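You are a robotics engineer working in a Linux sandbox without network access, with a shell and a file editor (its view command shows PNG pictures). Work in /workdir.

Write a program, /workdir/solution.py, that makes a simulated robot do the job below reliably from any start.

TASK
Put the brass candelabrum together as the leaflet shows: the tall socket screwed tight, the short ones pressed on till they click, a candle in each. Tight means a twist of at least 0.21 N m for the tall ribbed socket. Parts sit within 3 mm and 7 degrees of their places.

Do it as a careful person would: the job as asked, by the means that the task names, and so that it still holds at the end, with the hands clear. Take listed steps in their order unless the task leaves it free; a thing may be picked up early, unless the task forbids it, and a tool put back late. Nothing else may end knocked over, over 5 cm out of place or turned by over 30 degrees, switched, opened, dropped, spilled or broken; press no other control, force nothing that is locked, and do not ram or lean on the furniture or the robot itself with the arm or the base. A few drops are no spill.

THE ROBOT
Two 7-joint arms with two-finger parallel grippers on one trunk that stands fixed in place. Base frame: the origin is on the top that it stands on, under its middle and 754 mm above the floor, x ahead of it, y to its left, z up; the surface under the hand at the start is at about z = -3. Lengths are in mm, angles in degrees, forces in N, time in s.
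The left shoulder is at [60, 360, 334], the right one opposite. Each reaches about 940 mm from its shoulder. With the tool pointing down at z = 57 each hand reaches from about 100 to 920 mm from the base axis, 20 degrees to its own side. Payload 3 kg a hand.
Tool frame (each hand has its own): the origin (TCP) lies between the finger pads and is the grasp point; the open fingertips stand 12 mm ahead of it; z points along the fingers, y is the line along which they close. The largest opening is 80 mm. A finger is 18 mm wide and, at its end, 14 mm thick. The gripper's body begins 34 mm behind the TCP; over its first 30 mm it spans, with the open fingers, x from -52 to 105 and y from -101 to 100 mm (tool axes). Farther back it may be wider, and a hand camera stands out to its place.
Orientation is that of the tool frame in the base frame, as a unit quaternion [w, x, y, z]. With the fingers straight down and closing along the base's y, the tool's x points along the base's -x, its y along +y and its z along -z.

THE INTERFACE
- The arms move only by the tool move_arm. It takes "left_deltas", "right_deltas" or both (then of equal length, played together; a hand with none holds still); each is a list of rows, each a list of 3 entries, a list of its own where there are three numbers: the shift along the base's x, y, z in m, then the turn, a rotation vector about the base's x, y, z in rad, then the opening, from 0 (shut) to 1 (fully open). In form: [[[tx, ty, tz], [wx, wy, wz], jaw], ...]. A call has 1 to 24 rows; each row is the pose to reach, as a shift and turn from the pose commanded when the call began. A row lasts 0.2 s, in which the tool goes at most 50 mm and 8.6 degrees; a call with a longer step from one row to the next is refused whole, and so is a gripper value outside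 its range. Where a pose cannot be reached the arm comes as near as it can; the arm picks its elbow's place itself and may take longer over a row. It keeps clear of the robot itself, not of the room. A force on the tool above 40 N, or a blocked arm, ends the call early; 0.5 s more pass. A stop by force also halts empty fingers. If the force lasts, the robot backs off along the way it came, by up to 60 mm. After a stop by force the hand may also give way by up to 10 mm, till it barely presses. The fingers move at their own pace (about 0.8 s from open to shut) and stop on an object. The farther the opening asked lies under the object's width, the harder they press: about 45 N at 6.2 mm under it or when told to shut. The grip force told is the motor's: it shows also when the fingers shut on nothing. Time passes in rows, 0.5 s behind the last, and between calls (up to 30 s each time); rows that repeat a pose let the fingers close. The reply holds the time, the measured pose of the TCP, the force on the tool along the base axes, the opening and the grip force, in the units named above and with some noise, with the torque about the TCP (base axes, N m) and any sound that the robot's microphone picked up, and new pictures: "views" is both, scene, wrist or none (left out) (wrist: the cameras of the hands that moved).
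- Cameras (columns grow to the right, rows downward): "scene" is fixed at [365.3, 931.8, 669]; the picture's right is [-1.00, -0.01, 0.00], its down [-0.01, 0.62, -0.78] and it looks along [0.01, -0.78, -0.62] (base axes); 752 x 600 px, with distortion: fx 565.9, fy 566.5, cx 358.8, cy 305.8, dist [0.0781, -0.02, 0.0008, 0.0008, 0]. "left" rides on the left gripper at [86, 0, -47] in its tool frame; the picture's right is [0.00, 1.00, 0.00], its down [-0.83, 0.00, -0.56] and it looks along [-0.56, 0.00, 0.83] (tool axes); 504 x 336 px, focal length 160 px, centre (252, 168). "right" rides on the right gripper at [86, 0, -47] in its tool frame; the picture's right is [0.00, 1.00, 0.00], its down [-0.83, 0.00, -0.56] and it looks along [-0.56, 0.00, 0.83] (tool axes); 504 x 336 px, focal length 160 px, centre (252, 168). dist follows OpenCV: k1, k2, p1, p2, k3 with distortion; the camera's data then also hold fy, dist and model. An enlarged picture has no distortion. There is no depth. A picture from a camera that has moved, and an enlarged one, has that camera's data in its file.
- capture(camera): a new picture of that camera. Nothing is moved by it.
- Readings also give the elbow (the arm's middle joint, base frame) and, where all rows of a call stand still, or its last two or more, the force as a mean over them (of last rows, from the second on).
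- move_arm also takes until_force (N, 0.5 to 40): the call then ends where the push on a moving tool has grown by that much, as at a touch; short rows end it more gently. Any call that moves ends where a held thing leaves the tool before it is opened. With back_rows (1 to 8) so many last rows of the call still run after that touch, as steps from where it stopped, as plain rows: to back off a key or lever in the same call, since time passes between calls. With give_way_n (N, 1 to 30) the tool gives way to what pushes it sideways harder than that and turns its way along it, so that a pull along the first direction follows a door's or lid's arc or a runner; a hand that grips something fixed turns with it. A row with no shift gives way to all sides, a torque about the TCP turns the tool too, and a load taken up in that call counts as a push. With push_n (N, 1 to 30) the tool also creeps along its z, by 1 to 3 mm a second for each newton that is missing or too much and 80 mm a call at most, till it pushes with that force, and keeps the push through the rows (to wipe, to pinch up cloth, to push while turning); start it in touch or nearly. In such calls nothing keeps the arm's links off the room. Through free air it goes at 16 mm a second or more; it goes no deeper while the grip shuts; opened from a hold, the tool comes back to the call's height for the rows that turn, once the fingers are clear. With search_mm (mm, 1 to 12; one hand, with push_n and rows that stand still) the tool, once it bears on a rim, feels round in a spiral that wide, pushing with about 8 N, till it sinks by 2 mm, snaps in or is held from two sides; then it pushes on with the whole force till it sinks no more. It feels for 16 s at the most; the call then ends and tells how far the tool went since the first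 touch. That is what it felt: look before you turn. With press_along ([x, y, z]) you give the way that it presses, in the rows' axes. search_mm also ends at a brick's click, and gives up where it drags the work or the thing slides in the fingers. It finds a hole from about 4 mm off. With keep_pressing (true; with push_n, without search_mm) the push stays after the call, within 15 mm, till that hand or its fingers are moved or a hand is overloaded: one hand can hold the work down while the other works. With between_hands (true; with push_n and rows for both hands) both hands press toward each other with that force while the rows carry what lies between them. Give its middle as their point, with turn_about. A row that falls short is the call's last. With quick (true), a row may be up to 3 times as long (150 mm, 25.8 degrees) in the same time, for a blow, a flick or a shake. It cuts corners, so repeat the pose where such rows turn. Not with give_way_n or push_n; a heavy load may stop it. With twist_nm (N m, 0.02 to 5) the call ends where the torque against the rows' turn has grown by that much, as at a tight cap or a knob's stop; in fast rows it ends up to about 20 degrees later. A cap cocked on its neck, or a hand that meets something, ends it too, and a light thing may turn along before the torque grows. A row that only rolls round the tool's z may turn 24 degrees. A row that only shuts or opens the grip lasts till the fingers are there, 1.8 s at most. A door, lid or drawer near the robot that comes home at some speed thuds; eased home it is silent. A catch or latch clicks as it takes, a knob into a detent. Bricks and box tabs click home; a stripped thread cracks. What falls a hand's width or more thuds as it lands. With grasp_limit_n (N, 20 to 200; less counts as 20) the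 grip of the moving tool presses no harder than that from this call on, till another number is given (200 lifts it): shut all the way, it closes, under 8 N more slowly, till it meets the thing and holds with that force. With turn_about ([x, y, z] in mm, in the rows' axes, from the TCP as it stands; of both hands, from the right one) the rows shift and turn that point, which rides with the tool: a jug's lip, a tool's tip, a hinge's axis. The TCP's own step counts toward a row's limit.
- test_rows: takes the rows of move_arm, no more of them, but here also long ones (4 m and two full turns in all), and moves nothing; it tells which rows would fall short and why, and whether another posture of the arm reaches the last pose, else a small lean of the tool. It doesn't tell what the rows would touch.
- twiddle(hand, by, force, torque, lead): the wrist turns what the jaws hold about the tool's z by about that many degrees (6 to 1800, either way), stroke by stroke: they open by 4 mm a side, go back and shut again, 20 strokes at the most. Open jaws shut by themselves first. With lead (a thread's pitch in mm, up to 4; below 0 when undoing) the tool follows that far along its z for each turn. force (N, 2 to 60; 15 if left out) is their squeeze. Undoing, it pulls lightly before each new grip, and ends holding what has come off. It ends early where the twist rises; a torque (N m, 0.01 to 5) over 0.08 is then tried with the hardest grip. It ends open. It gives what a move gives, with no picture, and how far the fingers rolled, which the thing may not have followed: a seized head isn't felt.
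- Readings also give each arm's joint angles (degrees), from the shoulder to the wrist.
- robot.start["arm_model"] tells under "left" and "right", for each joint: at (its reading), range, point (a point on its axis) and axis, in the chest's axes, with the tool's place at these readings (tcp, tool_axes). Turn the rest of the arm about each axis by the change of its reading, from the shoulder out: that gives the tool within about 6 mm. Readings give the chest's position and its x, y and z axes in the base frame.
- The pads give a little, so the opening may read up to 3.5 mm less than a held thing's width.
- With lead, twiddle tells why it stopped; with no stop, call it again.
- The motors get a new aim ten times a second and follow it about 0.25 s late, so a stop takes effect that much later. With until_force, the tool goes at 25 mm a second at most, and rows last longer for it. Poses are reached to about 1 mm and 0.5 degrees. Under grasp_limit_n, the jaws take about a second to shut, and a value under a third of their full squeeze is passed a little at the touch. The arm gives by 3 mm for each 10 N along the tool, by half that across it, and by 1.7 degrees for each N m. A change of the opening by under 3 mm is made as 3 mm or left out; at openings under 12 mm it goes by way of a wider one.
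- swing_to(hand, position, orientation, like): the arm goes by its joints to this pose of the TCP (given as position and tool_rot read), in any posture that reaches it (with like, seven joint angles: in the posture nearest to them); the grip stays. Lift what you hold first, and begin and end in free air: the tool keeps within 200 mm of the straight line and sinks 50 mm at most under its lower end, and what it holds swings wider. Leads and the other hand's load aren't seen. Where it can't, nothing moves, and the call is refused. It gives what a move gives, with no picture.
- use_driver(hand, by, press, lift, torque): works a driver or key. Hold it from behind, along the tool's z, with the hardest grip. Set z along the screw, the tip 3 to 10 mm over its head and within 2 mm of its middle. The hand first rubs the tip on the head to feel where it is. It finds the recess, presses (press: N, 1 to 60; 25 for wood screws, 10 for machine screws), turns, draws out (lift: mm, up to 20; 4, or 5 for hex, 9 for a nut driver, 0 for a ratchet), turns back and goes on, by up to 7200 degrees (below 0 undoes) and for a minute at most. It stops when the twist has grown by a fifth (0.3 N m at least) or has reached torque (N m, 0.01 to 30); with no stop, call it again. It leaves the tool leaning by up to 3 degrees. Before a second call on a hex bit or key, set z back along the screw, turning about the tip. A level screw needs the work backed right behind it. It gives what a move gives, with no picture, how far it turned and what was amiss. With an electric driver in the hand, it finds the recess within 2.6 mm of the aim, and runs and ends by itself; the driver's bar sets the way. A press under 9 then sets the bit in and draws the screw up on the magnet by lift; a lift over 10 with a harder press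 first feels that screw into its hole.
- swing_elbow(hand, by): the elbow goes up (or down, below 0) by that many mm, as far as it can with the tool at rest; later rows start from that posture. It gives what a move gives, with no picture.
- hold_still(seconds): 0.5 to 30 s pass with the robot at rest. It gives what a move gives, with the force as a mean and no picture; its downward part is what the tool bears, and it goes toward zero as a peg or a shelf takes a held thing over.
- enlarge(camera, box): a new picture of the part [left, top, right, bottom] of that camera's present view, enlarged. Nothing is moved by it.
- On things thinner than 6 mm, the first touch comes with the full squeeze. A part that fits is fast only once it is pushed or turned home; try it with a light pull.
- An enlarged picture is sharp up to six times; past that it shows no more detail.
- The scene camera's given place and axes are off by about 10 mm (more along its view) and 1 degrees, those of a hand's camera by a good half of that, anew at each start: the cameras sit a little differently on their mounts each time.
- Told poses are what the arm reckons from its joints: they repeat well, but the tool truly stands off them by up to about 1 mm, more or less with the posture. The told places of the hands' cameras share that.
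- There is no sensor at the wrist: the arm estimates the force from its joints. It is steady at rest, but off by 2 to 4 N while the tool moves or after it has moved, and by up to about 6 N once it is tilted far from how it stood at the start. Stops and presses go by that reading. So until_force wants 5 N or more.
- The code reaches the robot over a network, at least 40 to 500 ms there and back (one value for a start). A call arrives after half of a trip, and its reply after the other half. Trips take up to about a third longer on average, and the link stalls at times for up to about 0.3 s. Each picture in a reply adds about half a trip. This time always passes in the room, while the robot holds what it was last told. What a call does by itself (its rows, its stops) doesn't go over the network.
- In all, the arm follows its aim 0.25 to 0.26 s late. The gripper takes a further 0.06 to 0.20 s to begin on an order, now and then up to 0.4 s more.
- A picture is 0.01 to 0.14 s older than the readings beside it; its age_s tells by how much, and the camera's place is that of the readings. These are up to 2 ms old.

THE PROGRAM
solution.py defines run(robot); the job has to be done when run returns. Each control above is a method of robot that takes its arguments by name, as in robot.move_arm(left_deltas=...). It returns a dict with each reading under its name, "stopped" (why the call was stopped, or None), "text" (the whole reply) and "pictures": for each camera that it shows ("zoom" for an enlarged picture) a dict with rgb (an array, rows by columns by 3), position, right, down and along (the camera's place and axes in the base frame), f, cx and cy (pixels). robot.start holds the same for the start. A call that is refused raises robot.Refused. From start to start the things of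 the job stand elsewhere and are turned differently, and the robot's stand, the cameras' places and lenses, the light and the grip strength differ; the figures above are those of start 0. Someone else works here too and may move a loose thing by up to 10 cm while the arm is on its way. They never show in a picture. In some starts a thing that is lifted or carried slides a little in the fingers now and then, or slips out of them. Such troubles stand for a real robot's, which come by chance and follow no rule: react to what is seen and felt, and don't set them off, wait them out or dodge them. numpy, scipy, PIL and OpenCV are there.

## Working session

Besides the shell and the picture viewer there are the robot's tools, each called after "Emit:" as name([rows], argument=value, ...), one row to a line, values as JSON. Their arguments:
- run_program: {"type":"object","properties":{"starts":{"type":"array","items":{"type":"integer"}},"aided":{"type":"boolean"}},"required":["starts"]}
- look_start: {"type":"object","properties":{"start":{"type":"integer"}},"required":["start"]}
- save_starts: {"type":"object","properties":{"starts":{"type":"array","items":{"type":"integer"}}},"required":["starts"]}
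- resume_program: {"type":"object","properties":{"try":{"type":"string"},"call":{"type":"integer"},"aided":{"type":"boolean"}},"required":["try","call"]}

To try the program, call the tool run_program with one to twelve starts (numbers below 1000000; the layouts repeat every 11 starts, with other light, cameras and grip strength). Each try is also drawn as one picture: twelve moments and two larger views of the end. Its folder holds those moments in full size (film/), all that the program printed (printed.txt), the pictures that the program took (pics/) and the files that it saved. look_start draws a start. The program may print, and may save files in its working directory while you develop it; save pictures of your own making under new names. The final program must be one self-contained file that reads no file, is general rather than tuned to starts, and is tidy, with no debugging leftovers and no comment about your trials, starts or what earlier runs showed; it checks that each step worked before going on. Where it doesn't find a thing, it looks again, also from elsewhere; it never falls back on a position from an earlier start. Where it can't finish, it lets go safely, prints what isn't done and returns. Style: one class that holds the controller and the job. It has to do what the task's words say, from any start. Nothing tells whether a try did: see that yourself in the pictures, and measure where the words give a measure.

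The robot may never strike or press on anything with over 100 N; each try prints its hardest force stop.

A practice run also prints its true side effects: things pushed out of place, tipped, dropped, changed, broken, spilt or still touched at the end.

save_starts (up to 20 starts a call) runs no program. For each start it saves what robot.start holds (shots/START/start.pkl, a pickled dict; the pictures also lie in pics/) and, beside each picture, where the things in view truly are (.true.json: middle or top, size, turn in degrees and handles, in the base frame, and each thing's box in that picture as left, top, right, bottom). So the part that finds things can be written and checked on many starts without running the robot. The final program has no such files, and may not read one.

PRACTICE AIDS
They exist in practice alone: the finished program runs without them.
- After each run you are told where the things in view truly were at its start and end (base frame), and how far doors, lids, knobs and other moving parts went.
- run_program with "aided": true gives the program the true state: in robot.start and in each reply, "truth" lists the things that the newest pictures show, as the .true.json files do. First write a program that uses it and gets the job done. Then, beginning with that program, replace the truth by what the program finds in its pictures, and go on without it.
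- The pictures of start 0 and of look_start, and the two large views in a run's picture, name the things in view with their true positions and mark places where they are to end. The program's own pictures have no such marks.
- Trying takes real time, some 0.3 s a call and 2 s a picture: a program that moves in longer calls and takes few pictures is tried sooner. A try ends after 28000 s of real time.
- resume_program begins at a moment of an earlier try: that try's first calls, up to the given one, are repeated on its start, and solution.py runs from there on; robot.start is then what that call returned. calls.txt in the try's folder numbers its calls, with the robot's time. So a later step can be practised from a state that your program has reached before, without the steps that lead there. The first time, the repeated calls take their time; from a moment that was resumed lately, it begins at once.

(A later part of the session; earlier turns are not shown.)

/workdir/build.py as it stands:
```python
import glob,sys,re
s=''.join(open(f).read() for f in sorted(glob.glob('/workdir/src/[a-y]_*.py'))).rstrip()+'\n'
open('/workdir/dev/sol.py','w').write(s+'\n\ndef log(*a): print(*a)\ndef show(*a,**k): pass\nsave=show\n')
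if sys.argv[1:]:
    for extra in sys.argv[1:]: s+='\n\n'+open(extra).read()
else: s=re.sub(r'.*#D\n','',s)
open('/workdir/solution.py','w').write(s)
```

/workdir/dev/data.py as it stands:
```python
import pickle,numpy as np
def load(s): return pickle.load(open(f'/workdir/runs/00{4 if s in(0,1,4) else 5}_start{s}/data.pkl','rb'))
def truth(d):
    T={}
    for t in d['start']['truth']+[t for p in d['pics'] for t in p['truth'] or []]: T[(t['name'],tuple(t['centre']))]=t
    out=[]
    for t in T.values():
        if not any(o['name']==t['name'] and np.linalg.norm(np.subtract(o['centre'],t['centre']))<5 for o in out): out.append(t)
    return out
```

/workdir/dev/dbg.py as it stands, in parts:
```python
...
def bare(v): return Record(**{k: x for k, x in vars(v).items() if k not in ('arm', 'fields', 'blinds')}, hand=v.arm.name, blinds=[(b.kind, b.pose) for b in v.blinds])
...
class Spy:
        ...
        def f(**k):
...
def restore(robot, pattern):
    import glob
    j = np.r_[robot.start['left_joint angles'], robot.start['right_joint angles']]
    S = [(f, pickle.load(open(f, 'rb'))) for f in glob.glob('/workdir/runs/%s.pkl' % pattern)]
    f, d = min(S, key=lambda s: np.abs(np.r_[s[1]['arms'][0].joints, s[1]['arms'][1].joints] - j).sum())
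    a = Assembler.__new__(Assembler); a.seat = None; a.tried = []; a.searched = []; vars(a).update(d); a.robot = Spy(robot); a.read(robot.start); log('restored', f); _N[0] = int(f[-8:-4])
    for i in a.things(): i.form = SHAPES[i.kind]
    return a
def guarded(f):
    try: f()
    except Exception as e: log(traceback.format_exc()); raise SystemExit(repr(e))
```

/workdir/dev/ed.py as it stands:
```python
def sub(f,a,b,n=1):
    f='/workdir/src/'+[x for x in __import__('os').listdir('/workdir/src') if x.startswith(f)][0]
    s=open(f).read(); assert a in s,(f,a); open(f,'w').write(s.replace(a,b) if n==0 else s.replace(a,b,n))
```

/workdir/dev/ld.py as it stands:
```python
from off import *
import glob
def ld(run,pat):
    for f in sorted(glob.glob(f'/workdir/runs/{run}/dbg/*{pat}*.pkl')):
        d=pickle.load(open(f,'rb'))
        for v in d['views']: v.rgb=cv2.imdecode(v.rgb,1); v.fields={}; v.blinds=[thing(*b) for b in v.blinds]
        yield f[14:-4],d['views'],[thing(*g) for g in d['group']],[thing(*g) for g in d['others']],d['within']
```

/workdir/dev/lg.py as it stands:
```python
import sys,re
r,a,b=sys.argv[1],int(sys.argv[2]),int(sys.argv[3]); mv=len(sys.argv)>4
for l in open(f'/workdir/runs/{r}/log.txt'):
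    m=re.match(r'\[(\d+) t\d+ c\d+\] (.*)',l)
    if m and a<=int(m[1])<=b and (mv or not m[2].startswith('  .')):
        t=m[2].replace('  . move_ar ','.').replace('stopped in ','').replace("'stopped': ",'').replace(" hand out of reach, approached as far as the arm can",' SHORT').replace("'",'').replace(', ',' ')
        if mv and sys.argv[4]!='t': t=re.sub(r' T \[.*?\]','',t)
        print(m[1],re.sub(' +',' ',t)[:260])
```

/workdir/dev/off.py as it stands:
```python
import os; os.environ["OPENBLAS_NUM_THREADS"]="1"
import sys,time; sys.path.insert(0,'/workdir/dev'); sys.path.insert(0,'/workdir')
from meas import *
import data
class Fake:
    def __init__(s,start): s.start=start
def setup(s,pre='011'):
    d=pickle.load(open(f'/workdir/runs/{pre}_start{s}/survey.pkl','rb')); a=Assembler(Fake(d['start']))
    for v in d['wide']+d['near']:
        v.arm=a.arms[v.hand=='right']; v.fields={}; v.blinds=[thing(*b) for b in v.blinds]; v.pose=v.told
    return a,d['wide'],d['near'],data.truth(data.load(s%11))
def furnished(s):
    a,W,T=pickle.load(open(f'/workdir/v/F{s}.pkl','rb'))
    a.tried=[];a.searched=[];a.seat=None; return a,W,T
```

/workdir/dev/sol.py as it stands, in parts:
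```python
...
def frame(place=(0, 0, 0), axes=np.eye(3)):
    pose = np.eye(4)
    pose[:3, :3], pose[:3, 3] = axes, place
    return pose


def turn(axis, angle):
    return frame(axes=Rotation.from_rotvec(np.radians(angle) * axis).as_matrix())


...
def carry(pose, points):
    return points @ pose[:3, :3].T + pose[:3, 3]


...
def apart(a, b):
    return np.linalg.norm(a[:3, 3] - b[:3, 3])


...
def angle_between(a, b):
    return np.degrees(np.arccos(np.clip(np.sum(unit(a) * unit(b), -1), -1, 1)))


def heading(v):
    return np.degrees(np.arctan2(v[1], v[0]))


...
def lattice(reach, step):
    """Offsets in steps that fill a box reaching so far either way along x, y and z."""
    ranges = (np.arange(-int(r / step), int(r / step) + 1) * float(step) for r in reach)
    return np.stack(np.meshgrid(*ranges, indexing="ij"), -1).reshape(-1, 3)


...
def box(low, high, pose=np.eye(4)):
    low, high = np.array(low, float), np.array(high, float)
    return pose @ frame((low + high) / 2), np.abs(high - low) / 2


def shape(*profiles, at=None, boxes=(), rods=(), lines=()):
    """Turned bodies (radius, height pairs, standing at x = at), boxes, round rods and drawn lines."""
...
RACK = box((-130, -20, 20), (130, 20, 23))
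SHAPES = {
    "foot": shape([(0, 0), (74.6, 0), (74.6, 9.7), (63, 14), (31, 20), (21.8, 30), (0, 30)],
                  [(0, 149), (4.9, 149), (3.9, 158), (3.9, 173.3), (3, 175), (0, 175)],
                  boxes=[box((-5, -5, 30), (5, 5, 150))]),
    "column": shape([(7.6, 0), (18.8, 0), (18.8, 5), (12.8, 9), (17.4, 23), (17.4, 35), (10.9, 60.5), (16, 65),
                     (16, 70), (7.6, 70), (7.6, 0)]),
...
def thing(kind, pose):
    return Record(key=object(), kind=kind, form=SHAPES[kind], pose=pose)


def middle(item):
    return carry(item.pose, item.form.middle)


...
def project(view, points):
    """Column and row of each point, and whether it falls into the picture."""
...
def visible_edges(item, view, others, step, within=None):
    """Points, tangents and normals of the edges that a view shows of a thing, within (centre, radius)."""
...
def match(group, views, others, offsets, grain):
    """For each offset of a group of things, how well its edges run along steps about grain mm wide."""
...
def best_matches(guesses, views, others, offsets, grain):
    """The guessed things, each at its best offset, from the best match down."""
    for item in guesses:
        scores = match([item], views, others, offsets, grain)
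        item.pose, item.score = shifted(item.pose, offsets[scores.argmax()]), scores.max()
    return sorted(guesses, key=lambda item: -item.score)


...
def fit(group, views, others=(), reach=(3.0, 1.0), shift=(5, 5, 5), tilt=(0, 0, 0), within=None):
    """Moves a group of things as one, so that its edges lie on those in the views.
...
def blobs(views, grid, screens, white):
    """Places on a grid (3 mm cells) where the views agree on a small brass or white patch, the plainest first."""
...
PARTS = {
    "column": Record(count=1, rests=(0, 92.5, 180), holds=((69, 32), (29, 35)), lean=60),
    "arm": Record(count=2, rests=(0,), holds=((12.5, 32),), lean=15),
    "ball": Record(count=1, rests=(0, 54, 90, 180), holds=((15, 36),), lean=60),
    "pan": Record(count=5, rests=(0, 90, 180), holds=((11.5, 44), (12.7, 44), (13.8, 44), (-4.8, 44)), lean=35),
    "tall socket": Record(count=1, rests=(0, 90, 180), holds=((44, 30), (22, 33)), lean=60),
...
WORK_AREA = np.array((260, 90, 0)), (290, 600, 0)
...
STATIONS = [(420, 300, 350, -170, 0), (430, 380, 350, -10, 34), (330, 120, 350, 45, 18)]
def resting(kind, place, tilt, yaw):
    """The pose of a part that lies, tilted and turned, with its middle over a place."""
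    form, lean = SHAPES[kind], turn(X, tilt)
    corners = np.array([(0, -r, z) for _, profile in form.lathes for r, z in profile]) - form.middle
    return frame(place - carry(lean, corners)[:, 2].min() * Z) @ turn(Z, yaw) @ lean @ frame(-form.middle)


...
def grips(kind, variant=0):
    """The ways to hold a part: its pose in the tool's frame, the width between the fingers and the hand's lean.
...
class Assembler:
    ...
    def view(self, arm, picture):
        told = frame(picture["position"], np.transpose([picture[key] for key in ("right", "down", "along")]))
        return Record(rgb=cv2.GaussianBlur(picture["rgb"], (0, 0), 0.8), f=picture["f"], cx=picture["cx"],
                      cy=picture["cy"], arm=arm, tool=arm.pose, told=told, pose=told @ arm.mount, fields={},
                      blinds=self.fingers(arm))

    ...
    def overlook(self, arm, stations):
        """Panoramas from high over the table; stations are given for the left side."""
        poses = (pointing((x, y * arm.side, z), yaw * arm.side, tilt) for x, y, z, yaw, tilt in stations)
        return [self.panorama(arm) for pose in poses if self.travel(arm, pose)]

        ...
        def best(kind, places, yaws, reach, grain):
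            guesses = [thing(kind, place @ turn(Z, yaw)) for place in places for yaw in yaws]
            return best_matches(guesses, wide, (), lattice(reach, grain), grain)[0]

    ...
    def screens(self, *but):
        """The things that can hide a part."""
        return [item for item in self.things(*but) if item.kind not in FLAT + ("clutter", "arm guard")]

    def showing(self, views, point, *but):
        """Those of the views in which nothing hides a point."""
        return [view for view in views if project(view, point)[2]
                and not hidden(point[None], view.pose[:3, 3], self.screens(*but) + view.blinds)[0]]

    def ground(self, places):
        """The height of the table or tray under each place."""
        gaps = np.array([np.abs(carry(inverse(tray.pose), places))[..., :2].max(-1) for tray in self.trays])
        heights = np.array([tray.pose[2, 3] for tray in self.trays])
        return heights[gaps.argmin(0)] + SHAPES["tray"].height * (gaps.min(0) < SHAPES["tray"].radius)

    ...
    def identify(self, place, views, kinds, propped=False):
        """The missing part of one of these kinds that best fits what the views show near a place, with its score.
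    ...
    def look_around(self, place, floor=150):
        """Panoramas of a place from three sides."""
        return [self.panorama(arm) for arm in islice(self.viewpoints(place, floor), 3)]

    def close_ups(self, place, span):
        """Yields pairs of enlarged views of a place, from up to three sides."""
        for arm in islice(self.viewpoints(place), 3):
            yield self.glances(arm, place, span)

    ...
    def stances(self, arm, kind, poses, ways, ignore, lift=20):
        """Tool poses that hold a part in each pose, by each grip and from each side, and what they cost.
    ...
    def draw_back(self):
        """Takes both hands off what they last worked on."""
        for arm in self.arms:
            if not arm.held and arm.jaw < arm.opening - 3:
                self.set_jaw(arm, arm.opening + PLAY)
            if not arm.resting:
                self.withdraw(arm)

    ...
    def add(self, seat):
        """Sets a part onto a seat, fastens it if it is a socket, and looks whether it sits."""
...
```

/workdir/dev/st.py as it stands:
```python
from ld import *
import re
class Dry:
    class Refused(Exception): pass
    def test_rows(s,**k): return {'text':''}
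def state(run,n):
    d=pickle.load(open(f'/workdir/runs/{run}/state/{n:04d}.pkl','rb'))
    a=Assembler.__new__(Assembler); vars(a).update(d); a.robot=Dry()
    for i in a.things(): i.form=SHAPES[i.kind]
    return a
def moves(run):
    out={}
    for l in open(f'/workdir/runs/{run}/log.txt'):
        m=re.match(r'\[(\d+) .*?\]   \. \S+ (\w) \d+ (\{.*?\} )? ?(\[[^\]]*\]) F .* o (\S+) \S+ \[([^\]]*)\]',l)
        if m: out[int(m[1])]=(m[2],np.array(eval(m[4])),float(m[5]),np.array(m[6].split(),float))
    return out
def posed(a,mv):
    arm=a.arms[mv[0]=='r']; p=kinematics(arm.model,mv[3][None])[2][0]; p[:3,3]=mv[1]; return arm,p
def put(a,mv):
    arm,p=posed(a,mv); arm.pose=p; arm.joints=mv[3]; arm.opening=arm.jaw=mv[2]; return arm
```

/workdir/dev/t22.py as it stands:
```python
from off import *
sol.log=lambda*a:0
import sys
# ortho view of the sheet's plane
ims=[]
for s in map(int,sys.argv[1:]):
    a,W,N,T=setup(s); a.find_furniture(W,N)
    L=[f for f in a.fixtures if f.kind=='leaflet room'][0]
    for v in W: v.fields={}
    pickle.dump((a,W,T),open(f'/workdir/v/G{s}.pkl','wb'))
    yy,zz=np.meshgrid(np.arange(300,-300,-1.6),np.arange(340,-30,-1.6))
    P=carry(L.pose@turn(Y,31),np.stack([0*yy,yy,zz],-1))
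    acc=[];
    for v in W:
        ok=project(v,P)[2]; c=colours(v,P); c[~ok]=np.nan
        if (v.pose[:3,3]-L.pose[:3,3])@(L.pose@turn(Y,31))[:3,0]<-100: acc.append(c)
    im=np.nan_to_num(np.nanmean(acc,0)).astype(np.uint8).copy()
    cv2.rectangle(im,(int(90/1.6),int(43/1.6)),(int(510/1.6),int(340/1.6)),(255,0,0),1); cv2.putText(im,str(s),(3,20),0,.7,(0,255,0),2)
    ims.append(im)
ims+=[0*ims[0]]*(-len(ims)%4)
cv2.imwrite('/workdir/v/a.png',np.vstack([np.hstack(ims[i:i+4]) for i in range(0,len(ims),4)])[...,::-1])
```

View /workdir/v/a.png

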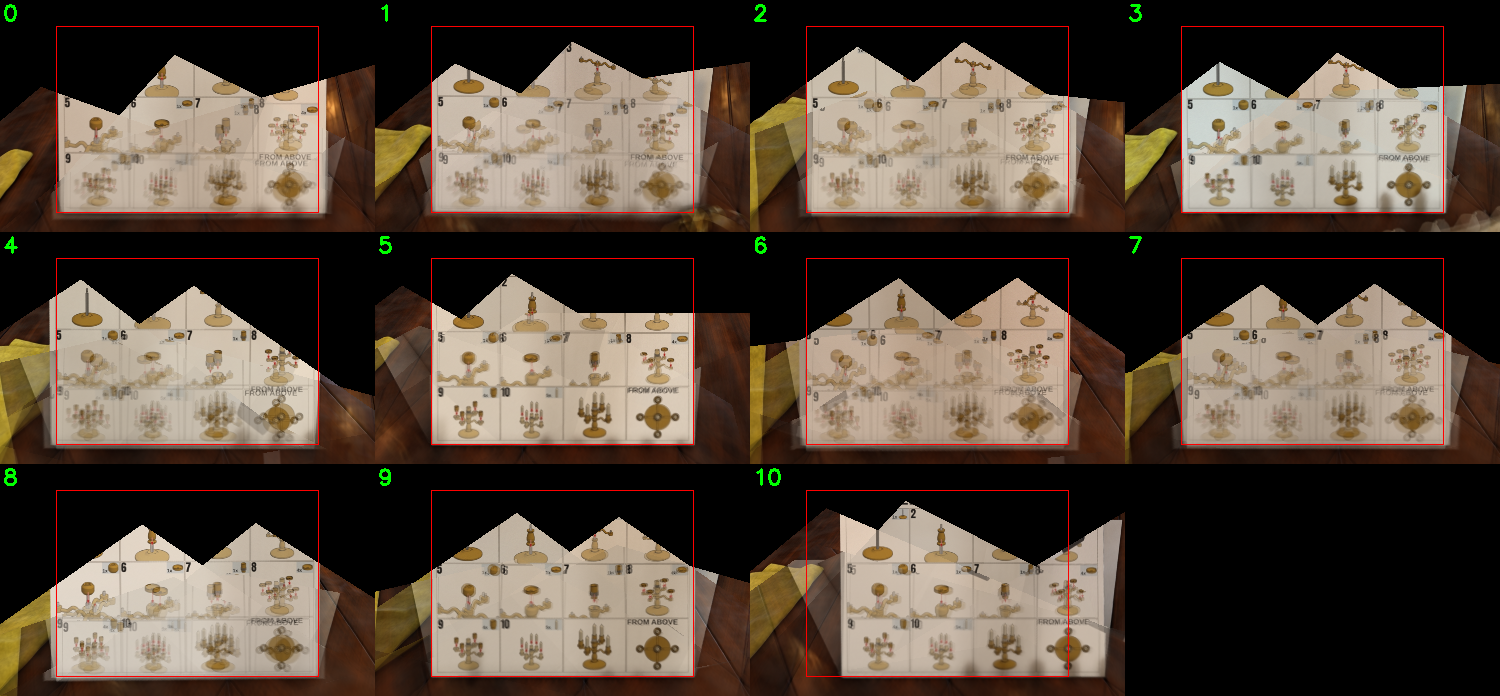

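```bash
cd /workdir/dev; cat > t23.py <<'E'
from off import *
sol.log=lambda*a:0
import sys
lines=[((-.5,y,6),(-.5,y,272)) for y in (-102,0,102)]+[((-.5,-204,z),(-.5,204,z)) for z in (94,183)]
SHAPES['sheet']=shape(boxes=[box((0,-210,0),(2,210,297))],lines=lines)
SHAPES['bare']=shape(boxes=[box((0,-210,0),(2,210,297))])
for s in range(11):
    a,W,T=pickle.load(open(f'/workdir/v/G{s}.pkl','rb'))
    L=[f for f in a.fixtures if f.kind=='leaflet room'][0]; lv=a.foot.pose[2,3]
    G=[]
    for tilt in (25,28,31,34,37):
      for dz in (0,7):
        p=L.pose@frame((0,-55*(s==10),0)); p[2,3]=lv+dz
        g=thing('sheet',p@turn(Y,tilt)); g.score=fit([g],W,(),(12,8,4,2,2),(8,8,4),(2,2,2)); G.append(g)
    g=max(G,key=lambda g:g.score)
    print(s,'%.2f'%g.score,((g.pose[:3,3]-L.pose[:3,3])@L.pose[:3,:3]).round(1),'z',(g.pose[2,3]-lv).round(1),'tilt %.1f'%angle_between(g.pose[:3,2],Z),'yaw %.1f'%(heading(g.pose[:3,0])-heading(L.pose[:3,0])), 'bare %.2f'%fit([thing('bare',g.pose)],W,(),(2,),(1,1,1)))
E
python3 t23.py
```

```text
0 0.70 [-2.7 -9.4  5.1] z 4.5 tilt 29.9 yaw 0.1 bare 0.72
1 0.59 [-2.3 -3.9  5.8] z 4.3 tilt 30.3 yaw -0.6 bare 0.65
2 0.63 [-2.9 -4.2  5.7] z 4.9 tilt 30.3 yaw -0.2 bare 0.71
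3 0.72 [-0.1 -1.7  0.2] z 4.9 tilt 29.8 yaw -0.2 bare 0.85
4 0.79 [-3.6  7.   6. ] z 5.0 tilt 29.7 yaw 0.0 bare 0.89
5 0.79 [ 0.2 -0.1 -1.1] z 4.9 tilt 30.0 yaw -0.1 bare 0.88
6 0.75 [-4.   5.1  6.8] z 4.9 tilt 30.0 yaw 0.1 bare 0.86
7 0.73 [-3.3 -5.2  6. ] z 4.6 tilt 30.0 yaw 0.1 bare 0.85
8 0.70 [-3.1  2.7  4.6] z 4.0 tilt 30.0 yaw 0.5 bare 0.75
9 0.72 [ 0.3 -0.  -1.3] z 5.0 tilt 30.0 yaw 0.0 bare 0.82
10 0.63 [ -0.1 -56.1   0.5] z 4.8 tilt 30.3 yaw -0.1 bare 0.69
```

```bash
cd /workdir/dev; cat > t23.py <<'E'
from off import *
sol.log=lambda*a:0
import sys
S=frame(5*Z)@turn(Y,30)
lines=[((-.5,y,6),(-.5,y,272)) for y in (-102,0,102)]+[((-.5,-204,z),(-.5,204,z)) for z in (94,183)]
SHAPES['sheet']=shape(boxes=[box((0,-210,0),(2,210,297),S)],lines=carry(S,np.array(lines)))
SHAPES['bare']=shape(boxes=[box((0,-210,0),(2,210,297),S)])
for s in range(11):
    a,W,T=pickle.load(open(f'/workdir/v/G{s}.pkl','rb'))
    L=[f for f in a.fixtures if f.kind=='leaflet room'][0]; lv=a.foot.pose[2,3]
    p=L.pose@frame((0,-55*(s==10),0)); p[2,3]=lv
    g=thing('sheet',p); sc=fit([g],W,(),(12,8,4,2,2),(8,8,1),(0,0,2))
    out=[]
    for kind in ('bare','sheet'):
        G=best_matches([thing(kind,frame((520,0,lv))@turn(Z,y)) for y in range(-45,46,3)],W,(),lattice((150,200,0),8),8)
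        e=((G[0].pose-g.pose)[:3,3]@g.pose[:3,:3])[:2].round()
        offs=np.outer(np.arange(-120,121,4),g.pose[:3,1])
        for grain in (8,4):
            m=match([thing(kind,g.pose)],W,(),offs,grain); far=np.abs(np.arange(-120,121,4))>24
            out.append('%.2f/%.2f'%(m[~far].max(),m[far].max()))
        out.append(e)
    print(s,'%.2f'%sc,*out)
E
python3 t23.py
```

```text
0 0.70 0.86/0.52 0.91/0.53 [ 3. -1.] 0.52/0.37 0.64/0.40 [0. 7.]
1 0.57 0.76/0.48 0.81/0.50 [ 2. -1.] 0.46/0.35 0.58/0.36 [ 2. -1.]
2 0.63 0.80/0.51 0.88/0.50 [ 3. -4.] 0.47/0.36 0.64/0.39 [2. 4.]
3 0.71 0.81/0.54 0.90/0.55 [-3. -3.] 0.49/0.38 0.62/0.41 [3. 7.]
4 0.77 0.86/0.55 0.90/0.54 [-4.  4.] 0.50/0.37 0.65/0.41 [ 4. -4.]
5 0.79 0.89/0.53 0.92/0.52 [ 2. -1.] 0.52/0.35 0.64/0.39 [ 2. -1.]
6 0.74 0.84/0.57 0.90/0.58 [ 1. -1.] 0.48/0.37 0.62/0.41 [ 1. -1.]
7 0.72 0.86/0.54 0.91/0.53 [0. 3.] 0.47/0.36 0.63/0.40 [0. 3.]
8 0.70 0.86/0.57 0.91/0.59 [ 2. -3.] 0.49/0.40 0.63/0.45 [ 2. -3.]
9 0.72 0.81/0.51 0.88/0.51 [1. 1.] 0.47/0.35 0.61/0.41 [1. 1.]
10 0.62 0.81/0.53 0.84/0.49 [-5. 42.] 0.47/0.36 0.58/0.38 [-3. 35.]
```

```bash
cd /workdir/dev; python3 - <<'E'
from ed import sub
sub('b_','''shape(boxes=[box((0, -210, 0), (2, 210, 297), turn(Y, 31))])''','''shape(boxes=[box((0, -210, 0), (2, 210, 297), frame(5 * Z) @ turn(Y, 30))])''')
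sub('b_','''box((-4, -215, 0), (150, 215, 312), turn(Y, 28.5))''','''box((-5, -215, 0), (150, 215, 312), turn(Y, 29))''')
sub('h_','''        leaflet = best("leaflet", [frame((520, 0, level))], range(-45, 46, 3), (150, 200, 0), 8)
''','''        leaflet = best("leaflet", [frame((500, -50, level))], range(-45, 46, 3), (150, 200, 0), 8)
        leaflet = best("leaflet", [leaflet.pose], range(-4, 5), (30, 150, 0), 4)
''')
E
cd ..; python3 build.py dev/dbg.py; cd dev; sed -i 's/turn(Y,31)/frame(5*Z)@turn(Y,30)/g' t22.py; python3 t22.py 0 1 2 3 4 5 6 7 8 9 10 2>&1 | grep -v -i warn | tail
```

```text
  im=np.nan_to_num(np.nanmean(acc,0)).astype(np.uint8).copy()
```

View /workdir/v/a.png

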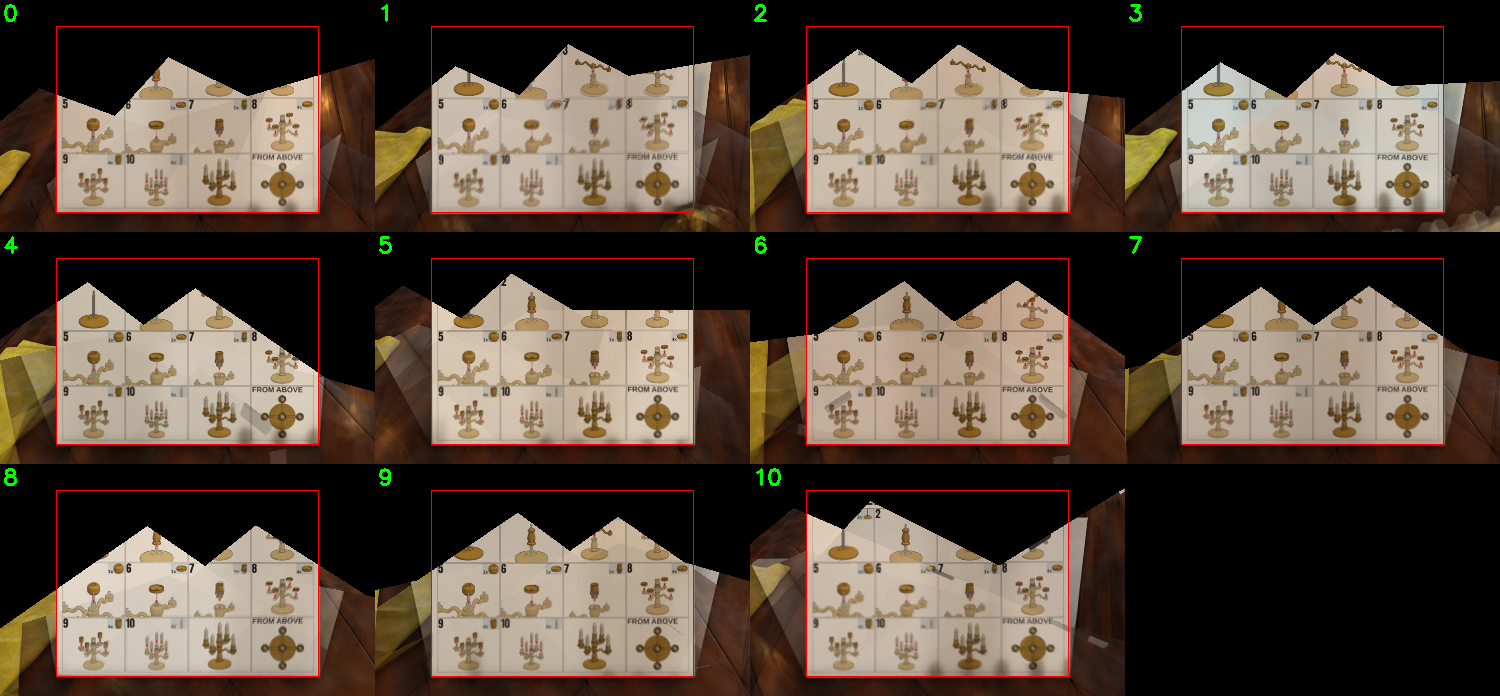

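```bash
cd /workdir/dev; python3 - <<'E'
from ed import sub
sub('b_','''shape(boxes=[RACK, box((-130, -20, 0), (-120, 20, 20)), box((120, -20, 0), (130, 20, 20))])''','''shape(boxes=[box((-130, -20, 0), (130, 20, 23))])''')
sub('b_','''RACK = box((-130, -20, 20), (130, 20, 23))
''','')
sub('b_','''boxes=[RACK])''','''boxes=[box((-130, -20, 20), (130, 20, 23))])''')
E
cd ..; python3 build.py dev/dbg.py; cd dev; cat > t24.py <<'E'
from st import *
import sys,glob
for run in sys.argv[1:]:
    fs=sorted(glob.glob(f'/workdir/runs/{run}/state/*.pkl'))
    for f in fs:
        a=state(run,int(f[-8:-4]))
        if len(a.built)>=2: break
    a.tried=[]
    crown = [thing("arm", a.foot.pose @ frame(z * Z) @ turn(Z, yaw)) for z, yaw in ((100, 0), (116, 90))]
    crown += [thing(kind, branch.pose @ frame((x, 0, 18))) for branch in crown for x in (-100, 100) for kind in ("pan", "short socket")]
    out=[];t=time.time()
    for item in a.loose:
        if item.kind in('arm','column'): continue
        def c(n): return min(a.stances(arm,item.kind,[item.pose],[w for v in range(n) for w in grips(item.kind,v)],a.loose)[1].min() for arm in a.arms)
        a.built+=crown; c1=c(1); c25=c(25) if c1>15 else 0; del a.built[-len(crown):]
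        if c1>15: out.append((item.kind,middle(item).round().tolist(),round(angle_between(item.pose[:3,2],Z)),'%.0f %.0f | %.0f %.0f'%(c1,c25,c(1),c(25))))
    print(run,len(a.built),a.foot.pose[:2,3].round(),'%.0fs'%(time.time()-t),out,flush=True)
E
python3 t24.py 039_start44 039_start46 039_start47 039_start48 039_start49 027_start23 027_start24 & python3 t24.py 039_start50 039_start51 039_start52 039_start53 039_start54 027_start26; wait
```

```text
039_start44 2 [377. 103.] 7s []
039_start50 2 [231. 119.] 7s []
039_start46 2 [235.  93.] 7s []
039_start47 2 [297. 114.] 6s []
039_start51 2 [249. 138.] 15s [('pan', [157.0, 426.0, 11.0], 0, 'inf inf | inf inf')]
039_start52 2 [264. 109.] 6s []
039_start53 2 [379. 152.] 6s []
039_start48 2 [239.   6.] 19s [('pan', [128.0, -271.0, -0.0], 0, 'inf inf | inf inf'), ('pan', [436.0, -235.0, 9.0], 180, 'inf inf | inf inf')]
039_start54 2 [262. 120.] 6s []
039_start49 2 [365.  78.] 6s []
027_start23 2 [217. 103.] 6s []
027_start26 2 [239. 105.] 15s [('pan', [162.0, 430.0, 9.0], 21, 'inf 12 | inf 12')]
027_start24 2 [226.  -7.] 6s []
```

```bash
cd /workdir; cat dev/pv.py; ls runs/039_start49/pics | sed -n '150,165p'; ls runs/039_start49/pics | wc -l; ls runs/039_start49/state | head; ls runs/039_start49/dbg | sed -n '20,60p' | tr '\n' ' '; python3 dev/lg.py 039_start49 228 300 m | grep -v identify | cut -c1-150 | head -40
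```

```text
import sys,glob,os; sys.path.insert(0,'/workdir'); import mont, numpy as np
from PIL import Image
r='/workdir/runs/'+sys.argv[1]
e=[int(l.split()[0]) for l in open(r+'/calls.txt') if l.split()[-1]=='enlarge']
F=sorted(glob.glob(r+'/pics/*zoom.png'),key=lambda f:int(os.path.basename(f).split('_')[0])); e=e[len(e)-len(F):]
ims=[np.array(Image.open(F[e.index(int(n))]).convert('RGB')) for n in sys.argv[2:]]
mont.mont(ims,'/workdir/v/a.png',3,1 if len(ims)<7 else .75)
1042_zoom.png
1045_zoom.json
1045_zoom.png
1046_zoom.json
1046_zoom.png
1047_zoom.json
1047_zoom.png
1048_zoom.json
1048_zoom.png
1049_zoom.json
1049_zoom.png
1050_zoom.json
1050_zoom.png
1056_zoom.json
1056_zoom.png
1057_zoom.json
3176
0144.pkl
0180.pkl
0217.pkl
0231.pkl
0466.pkl
0736.pkl
0815.pkl
1112.pkl
1222.pkl
1532.pkl
0141_011_square.jpg 0141_011_square.pkl 0144_012_square.jpg 0144_012_square.pkl 0149_013_take_column.jpg 0149_013_take_column.pkl 0165_014_grip_column.jpg 0165_014_grip_column.pkl 0165_015_aim_column.jpg 0165_015_aim_column.pkl 0180_016_check_column.jpg 0180_016_check_column.pkl 0188_017_take_arm.jpg 0188_017_take_arm.pkl 0205_018_grip_arm.jpg 0205_018_grip_arm.pkl 0205_019_aim_arm.jpg 0205_019_aim_arm.pkl 0217_020_check_arm.jpg 0217_020_check_arm.pkl 0225_021_take_arm.jpg 0225_021_take_arm.pkl 0241_022_check_arm.jpg 0241_022_check_arm.pkl 0251_023_check_arm.jpg 0251_023_check_arm.pkl 0260_024_check_arm.jpg 0260_024_check_arm.pkl 0293_025_doubt.jpg 0293_025_doubt.pkl 0293_026_review.jpg 0359_027_doubt.jpg 0359_027_doubt.pkl 0378_028_doubt.jpg 0378_028_doubt.pkl 0387_029_doubt.jpg 0387_029_doubt.pkl 0396_030_doubt.jpg 0396_030_doubt.pkl 0409_031_doubt.jpg 0409_031_doubt.pkl 228 .l 3 [476.5 359.1 15.4] F [-1.8 -1.2 1.5] o 32.2 28.1 [ -1 23 1 150 -2 7 55] 
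229 .l 3 [475.7 358.9 34.6] F [-2.2 -1.4 -3.2] o 32.2 28.1 [ -2 19 1 151 -2 10 54] 
229 bring 10.2 [365.33 78. 142.21] [ 0. 0. -1.] [-0.74 -0.67 -0. ]
231 .l 12 [491.4 275.8 132.0] F [-1.3 -0.7 -0.1] o 0.0 18.9 [ 6 4 5 149 -2 27 63] {row 4 (left hand): the held thing left the tool}
231 TROUBLE the arm slipped out of the hand
231 ===== trouble
232 .l 3 [490.7 275.9 151.8] F [-1.2 -1.0 -0.1] o 0.0 19.1 [ 6 1 5 149 -1 30 62] 
234 .l 9 [470.9 137.8 153.5] F [-3.0 1.2 -0.4] o 0.0 19.2 [ 1 26 14 116 30 83 29] 
236 .l 3 [455.0 166.0 153.4] F [-5.2 -0.3 -0.4] o 0.0 18.6 [ -1 23 13 121 30 82 27] 
239 .l 6 [486.9 110.4 153.0] F [-2.7 -0.6 0.1] o 0.0 18.8 [ 3 29 15 111 31 83 32] 
241 .l 3 [470.6 137.8 154.1] F [-2.3 -0.5 0.7] o 0.0 18.6 [ 1 26 14 116 30 83 30] 
241 check arm 0.27 [ 0.19 0.66 -1.65 0.17 -5.21 -0.12]
243 .l 24 [270.4 25.6 157.0] F [1.1 -1.0 0.6] o 0.0 19.5 [ 35 10 42 143 -58 74 -24] 
244 .l 1 [259.9 17.5 153.4] F [0.5 -0.9 1.8] o 0.0 18.8 [ 37 10 43 144 -61 73 -25] 
246 .l 3 [276.5 -10.2 153.6] F [0.6 -0.2 2.9] o 0.0 18.4 [ 37 15 41 138 -63 76 -26] 
249 .l 6 [243.9 45.2 153.3] F [1.1 -3.1 1.0] o 0.0 19.4 [ 37 5 44 150 -58 70 -25] 
251 .l 3 [259.9 18.0 153.1] F [1.4 -3.1 1.7] o 0.0 18.8 [ 37 10 42 144 -61 73 -25] 
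251 check arm 0.24 [ 0.73 0.77 -2.01 -0.14 -0.91 -0.49]
253 .l 13 [400.4 15.6 183.4] F [-1.6 -2.3 1.0] o 0.0 19.6 [ 30 37 24 93 -18 108 0] 
255 .l 3 [428.0 31.8 183.5] F [-2.1 -2.9 -0.6] o 0.0 18.8 [ 27 38 24 92 -21 109 -3] 
258 .l 6 [372.5 -0.4 183.3] F [-1.0 -2.9 -1.2] o 0.0 19.4 [ 30 37 27 95 -16 108 3] 
260 .l 3 [401.0 16.0 183.2] F [-2.3 -2.1 -0.9] o 0.0 18.6 [ 28 37 25 93 -18 109 0] 
260 check arm 0.19 [-0.04 0.18 -2.01 -4.37 1.33 0.49]
262 .l 10 [531.0 252.6 154.0] F [-0.4 -1.7 0.8] o 0.0 18.7 [ -2 8 15 137 -6 40 -13] 
270 .l 17 [605.9 341.5 163.6] F [-1.0 -2.4 0.0] o 0.0 19.2 [ -25 21 26 117 -2 56 -148] 
278 .l 9 [491.4 408.3 163.1] F [-0.6 -2.3 2.8] o 0.0 19.3 [ -31 0 21 147 25 38 -120] 
286 .l 5 [575.2 430.1 167.4] F [-2.2 0.0 0.9] o 0.0 18.7 [ -30 15 20 126 8 51 -136] 
288 .l 3 [603.1 413.4 167.3] F [-0.4 0.2 1.0] o 0.0 19.2 [ -30 18 22 120 6 52 -132] 
291 .l 6 [547.2 446.6 167.3] F [0.7 -1.0 -0.5] o 0.0 19.1 [ -34 11 22 130 9 50 -139] 
293 .l 3 [575.8 430.4 168.1] F [-0.4 -0.1 1.0] o 0.0 18.9 [ -32 15 22 125 7 51 -136] 
293 doubt [569.4 419.8 -1.26] 0.50
295 .l 10 [418.9 299.9 350.0] F [0.3 -0.1 0.6] o 0.0 18.5 [ -15 -37 22 148 14 67 -173] 
```

```bash
cd /workdir; cat > dev/t_x.py <<'E'
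def run(robot):
    a = restore(robot, '039_start49/state/*')
    def go():
        place = a.arms[0].pose[:3, 3]; a.draw_back()
        V = a.look_around(np.r_[place[:2], a.ground(place)])
        C = list(a.close_ups(np.array((554, 303, 5.)), 200))
        W = [view for arm in a.arms for view in a.overlook(arm, STATIONS)]
        pickle.dump(dict(V=[bare(v) for v in V], C=[[bare(v) for v in c] for c in C], W=[bare(v) for v in W], place=place), open('views.pkl', 'wb'))
    guarded(go)
E
python3 build.py dev/dbg.py dev/t_x.py
```

```text
(no output)
```

Emit:
resume_program(try="039_start49", call=231, aided=true)

```text
start 49: the program ran to its end; ended at 528 s after 107 calls; force stops 0; side effects: none; picture: runs/043_start49/film.png
truly, at the start (base frame, mm): candelabrum foot middle [365.0, 78.0, 78.0], turned 157.0 degrees; tall column middle [241.0, 575.0, 25.0], turned 125.0 degrees; curved arm middle [477.0, 358.0, 15.0], turned -102.0 degrees; curved arm middle [398.0, 304.0, 15.0], turned 80.0 degrees; drip pan middle [428.0, 506.0, 5.0], turned -110.0 degrees; short candle middle [374.0, -86.0, 50.0], turned -102.0 degrees; drip pan middle [339.0, 337.0, 5.0], turned -102.0 degrees; short candle middle [363.0, -137.0, 50.0], turned -102.0 degrees; drip pan middle [269.0, 440.0, 5.0], turned 44.0 degrees; short candle middle [352.0, -188.0, 50.0], turned -102.0 degrees; drip pan middle [263.0, 359.0, 5.0], turned 39.0 degrees; short candle middle [342.0, -239.0, 50.0], turned -102.0 degrees; drip pan middle [95.0, -85.0, -5.0], turned 19.0 degrees; short candle middle [331.0, -289.0, 50.0], turned -102.0 degrees; tall ribbed socket middle [248.0, -84.0, 17.0], turned 166.0 degrees; short socket middle [273.0, -195.0, 15.0],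 turned -86.0 degrees
truly, at the end (base frame, mm): candelabrum foot middle [365.0, 78.0, 78.0], turned 157.0 degrees; tall column middle [366.0, 78.0, 55.0], turned 72.0 degrees; curved arm middle [554.0, 303.0, 7.0], turned -106.0 degrees; curved arm middle [365.0, 78.0, 105.0], turned -23.0 degrees; drip pan middle [428.0, 506.0, 5.0], turned -110.0 degrees; short candle middle [374.0, -86.0, 50.0], turned -102.0 degrees; drip pan middle [339.0, 337.0, 5.0], turned -102.0 degrees; short candle middle [363.0, -137.0, 50.0], turned -102.0 degrees; drip pan middle [269.0, 440.0, 5.0], turned 44.0 degrees; short candle middle [352.0, -188.0, 50.0], turned -102.0 degrees; drip pan middle [263.0, 359.0, 5.0], turned 39.0 degrees; short candle middle [342.0, -239.0, 50.0], turned -102.0 degrees; drip pan middle [95.0, -85.0, -5.0], turned 19.0 degrees; short candle middle [331.0, -289.0, 50.0], turned -102.0 degrees; tall ribbed socket middle [248.0, -84.0, 17.0], turned 166.0 degrees; short socket middle [273.0, -195.0, 15.0], turned -86.0 degrees
```

```bash
cd /workdir/dev; cat > t25.py <<'E'
from st import *
a=state('039_start49',231); d=pickle.load(open('/workdir/runs/043_start49/views.pkl','rb'))
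V,C,W=d['V'],d['C'],d['W']
for v in V+W+sum(C,[]): v.fields={}; v.blinds=[thing(*b) for b in v.blinds]
def draw(view,items,col=(255,0,255)):
    im=np.clip(view.rgb*1.2,0,255).astype(np.uint8)
    for item in items:
        p=visible_edges(item,view,(),3)[0]; u,v,ok=project(view,p)
        for x,y in zip(u[ok],v[ok]): cv2.circle(im,(int(x),int(y)),1,col,-1)
    return im
if __name__=='__main__':
    ims=[cv2.resize(v.rgb,(756,336),interpolation=cv2.INTER_AREA) for v in V+W[:1]]
    cv2.imwrite('/workdir/v/a.png',np.vstack([np.hstack(ims[:2]),np.hstack(ims[2:]),np.hstack([c[0].rgb for c in C])])[...,::-1])
    grid = d['place'] + lattice((170,170,0), 3).reshape(2 * (170 // 3) + 1, -1, 3); grid[..., 2] = a.ground(grid) + 8
    print([(round(t,2),p[:2].round().tolist()) for t,p in blobs(V,grid,a.screens(),False)])
E
python3 t25.py
```

```text
[(np.float64(0.29), [572.0, 420.0]), (np.float64(0.26), [323.0, 336.0]), (np.float64(0.22), [431.0, 117.0]), (np.float64(0.21), [509.0, 282.0]), (np.float64(0.19), [383.0, 153.0]), (np.float64(0.15), [533.0, 234.0]), (np.float64(0.15), [515.0, 195.0]), (np.float64(0.11), [542.0, 393.0]), (np.float64(0.1), [635.0, 243.0]), (np.float64(0.09), [608.0, 393.0]), (np.float64(0.08), [659.0, 219.0]), (np.float64(0.07), [659.0, 372.0]), (np.float64(0.06), [638.0, 339.0]), (np.float64(0.06), [542.0, 351.0]), (np.float64(0.06), [584.0, 270.0])]
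```

View /workdir/v/a.png

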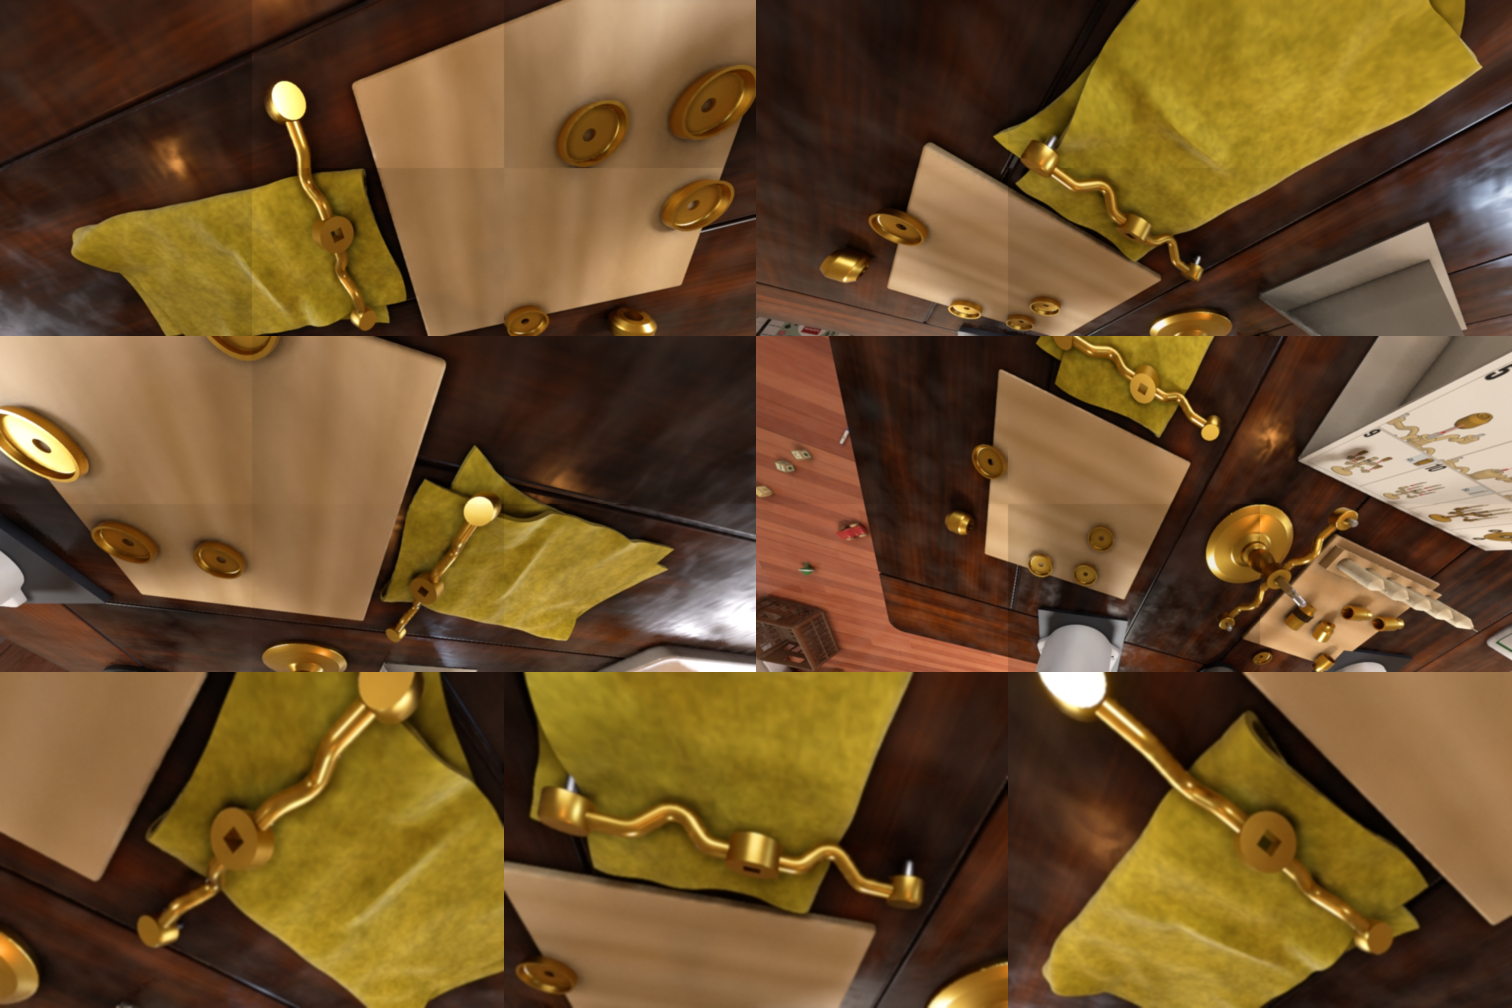

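```bash
cd /workdir/dev; cat > t26.py <<'E'
from t25 import *
sol.log=lambda*a:0
PARTS['arm'].rests=(0,90,134)
def rough(place,views,reach,grain,dy,tilts):
    views = sorted(a.showing(views, place + 10 * Z), key=lambda view: apart(view.pose, frame(place)))[:3]
    if len(views)<2: return None
    G=[thing('arm',resting('arm',place,tilt,yaw)) for tilt in tilts for yaw in range(0,360 if tilt else 180,dy)]
    return best_matches(G,views,(),lattice((reach,reach,0),grain),grain)[0]
for name,views,c,reach in (('V',V,d['place'],(170,170,0)),('W',W,*WORK_AREA)):
  for grain,dy,tilts in ((4,5,(0,112)),(3,4,(0,90,134))):
    t=time.time(); R=[]
    for p in c+lattice(np.add(reach,(30,30,0)),100):
        p[2]=a.ground(p); r=rough(p,views,52,grain,dy,tilts)
        if r: R.append(r)
    R.sort(key=lambda r:-r.score)
    print(name,grain,len(R),'%.0fs'%(time.time()-t),[('%.2f'%r.score,middle(r).round().tolist(),round(angle_between(r.pose[:3,2],Z))) for r in R[:6]],flush=True)
it=a.identify(np.array((554,303,5.)),V,['arm']); print(it.score,middle(it),angle_between(it.pose[:3,2],Z))
cv2.imwrite('/workdir/v/a.png',np.hstack([draw(c[0],[it]) for c in C])[...,::-1])
E
python3 t26.py
```

```text
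V 4 22 45s [('0.36', [395.0, 228.0, 6.0], 112), ('0.34', [307.0, 288.0, 16.0], 112), ('0.34', [551.0, 304.0, 6.0], 112), ('0.33', [475.0, 104.0, 6.0], 112), ('0.31', [343.0, 204.0, 6.0], 112), ('0.31', [695.0, 92.0, 6.0], 112)]
V 3 22 132s [('0.47', [555.0, 300.0, 3.0], 134), ('0.33', [397.0, 221.0, 3.0], 134), ('0.32', [273.0, 273.0, 13.0], 134), ('0.32', [449.0, 85.0, 3.0], 134), ('0.32', [342.0, 227.0, 3.0], 134), ('0.29', [549.0, 443.0, 3.0], 134)]
W 4 67 131s [('0.34', [556.0, 306.0, 6.0], 112), ('0.32', [8.0, 610.0, 6.0], 112), ('0.31', [524.0, 382.0, 6.0], 112), ('0.30', [-12.0, -558.0, 7.0], 112), ('0.29', [476.0, -94.0, 7.0], 112), ('0.29', [-4.0, 534.0, 6.0], 112)]
Still running in the background as job /tmp/bash_jobs.1000/a44f0796bb55 (pid 11202).
```

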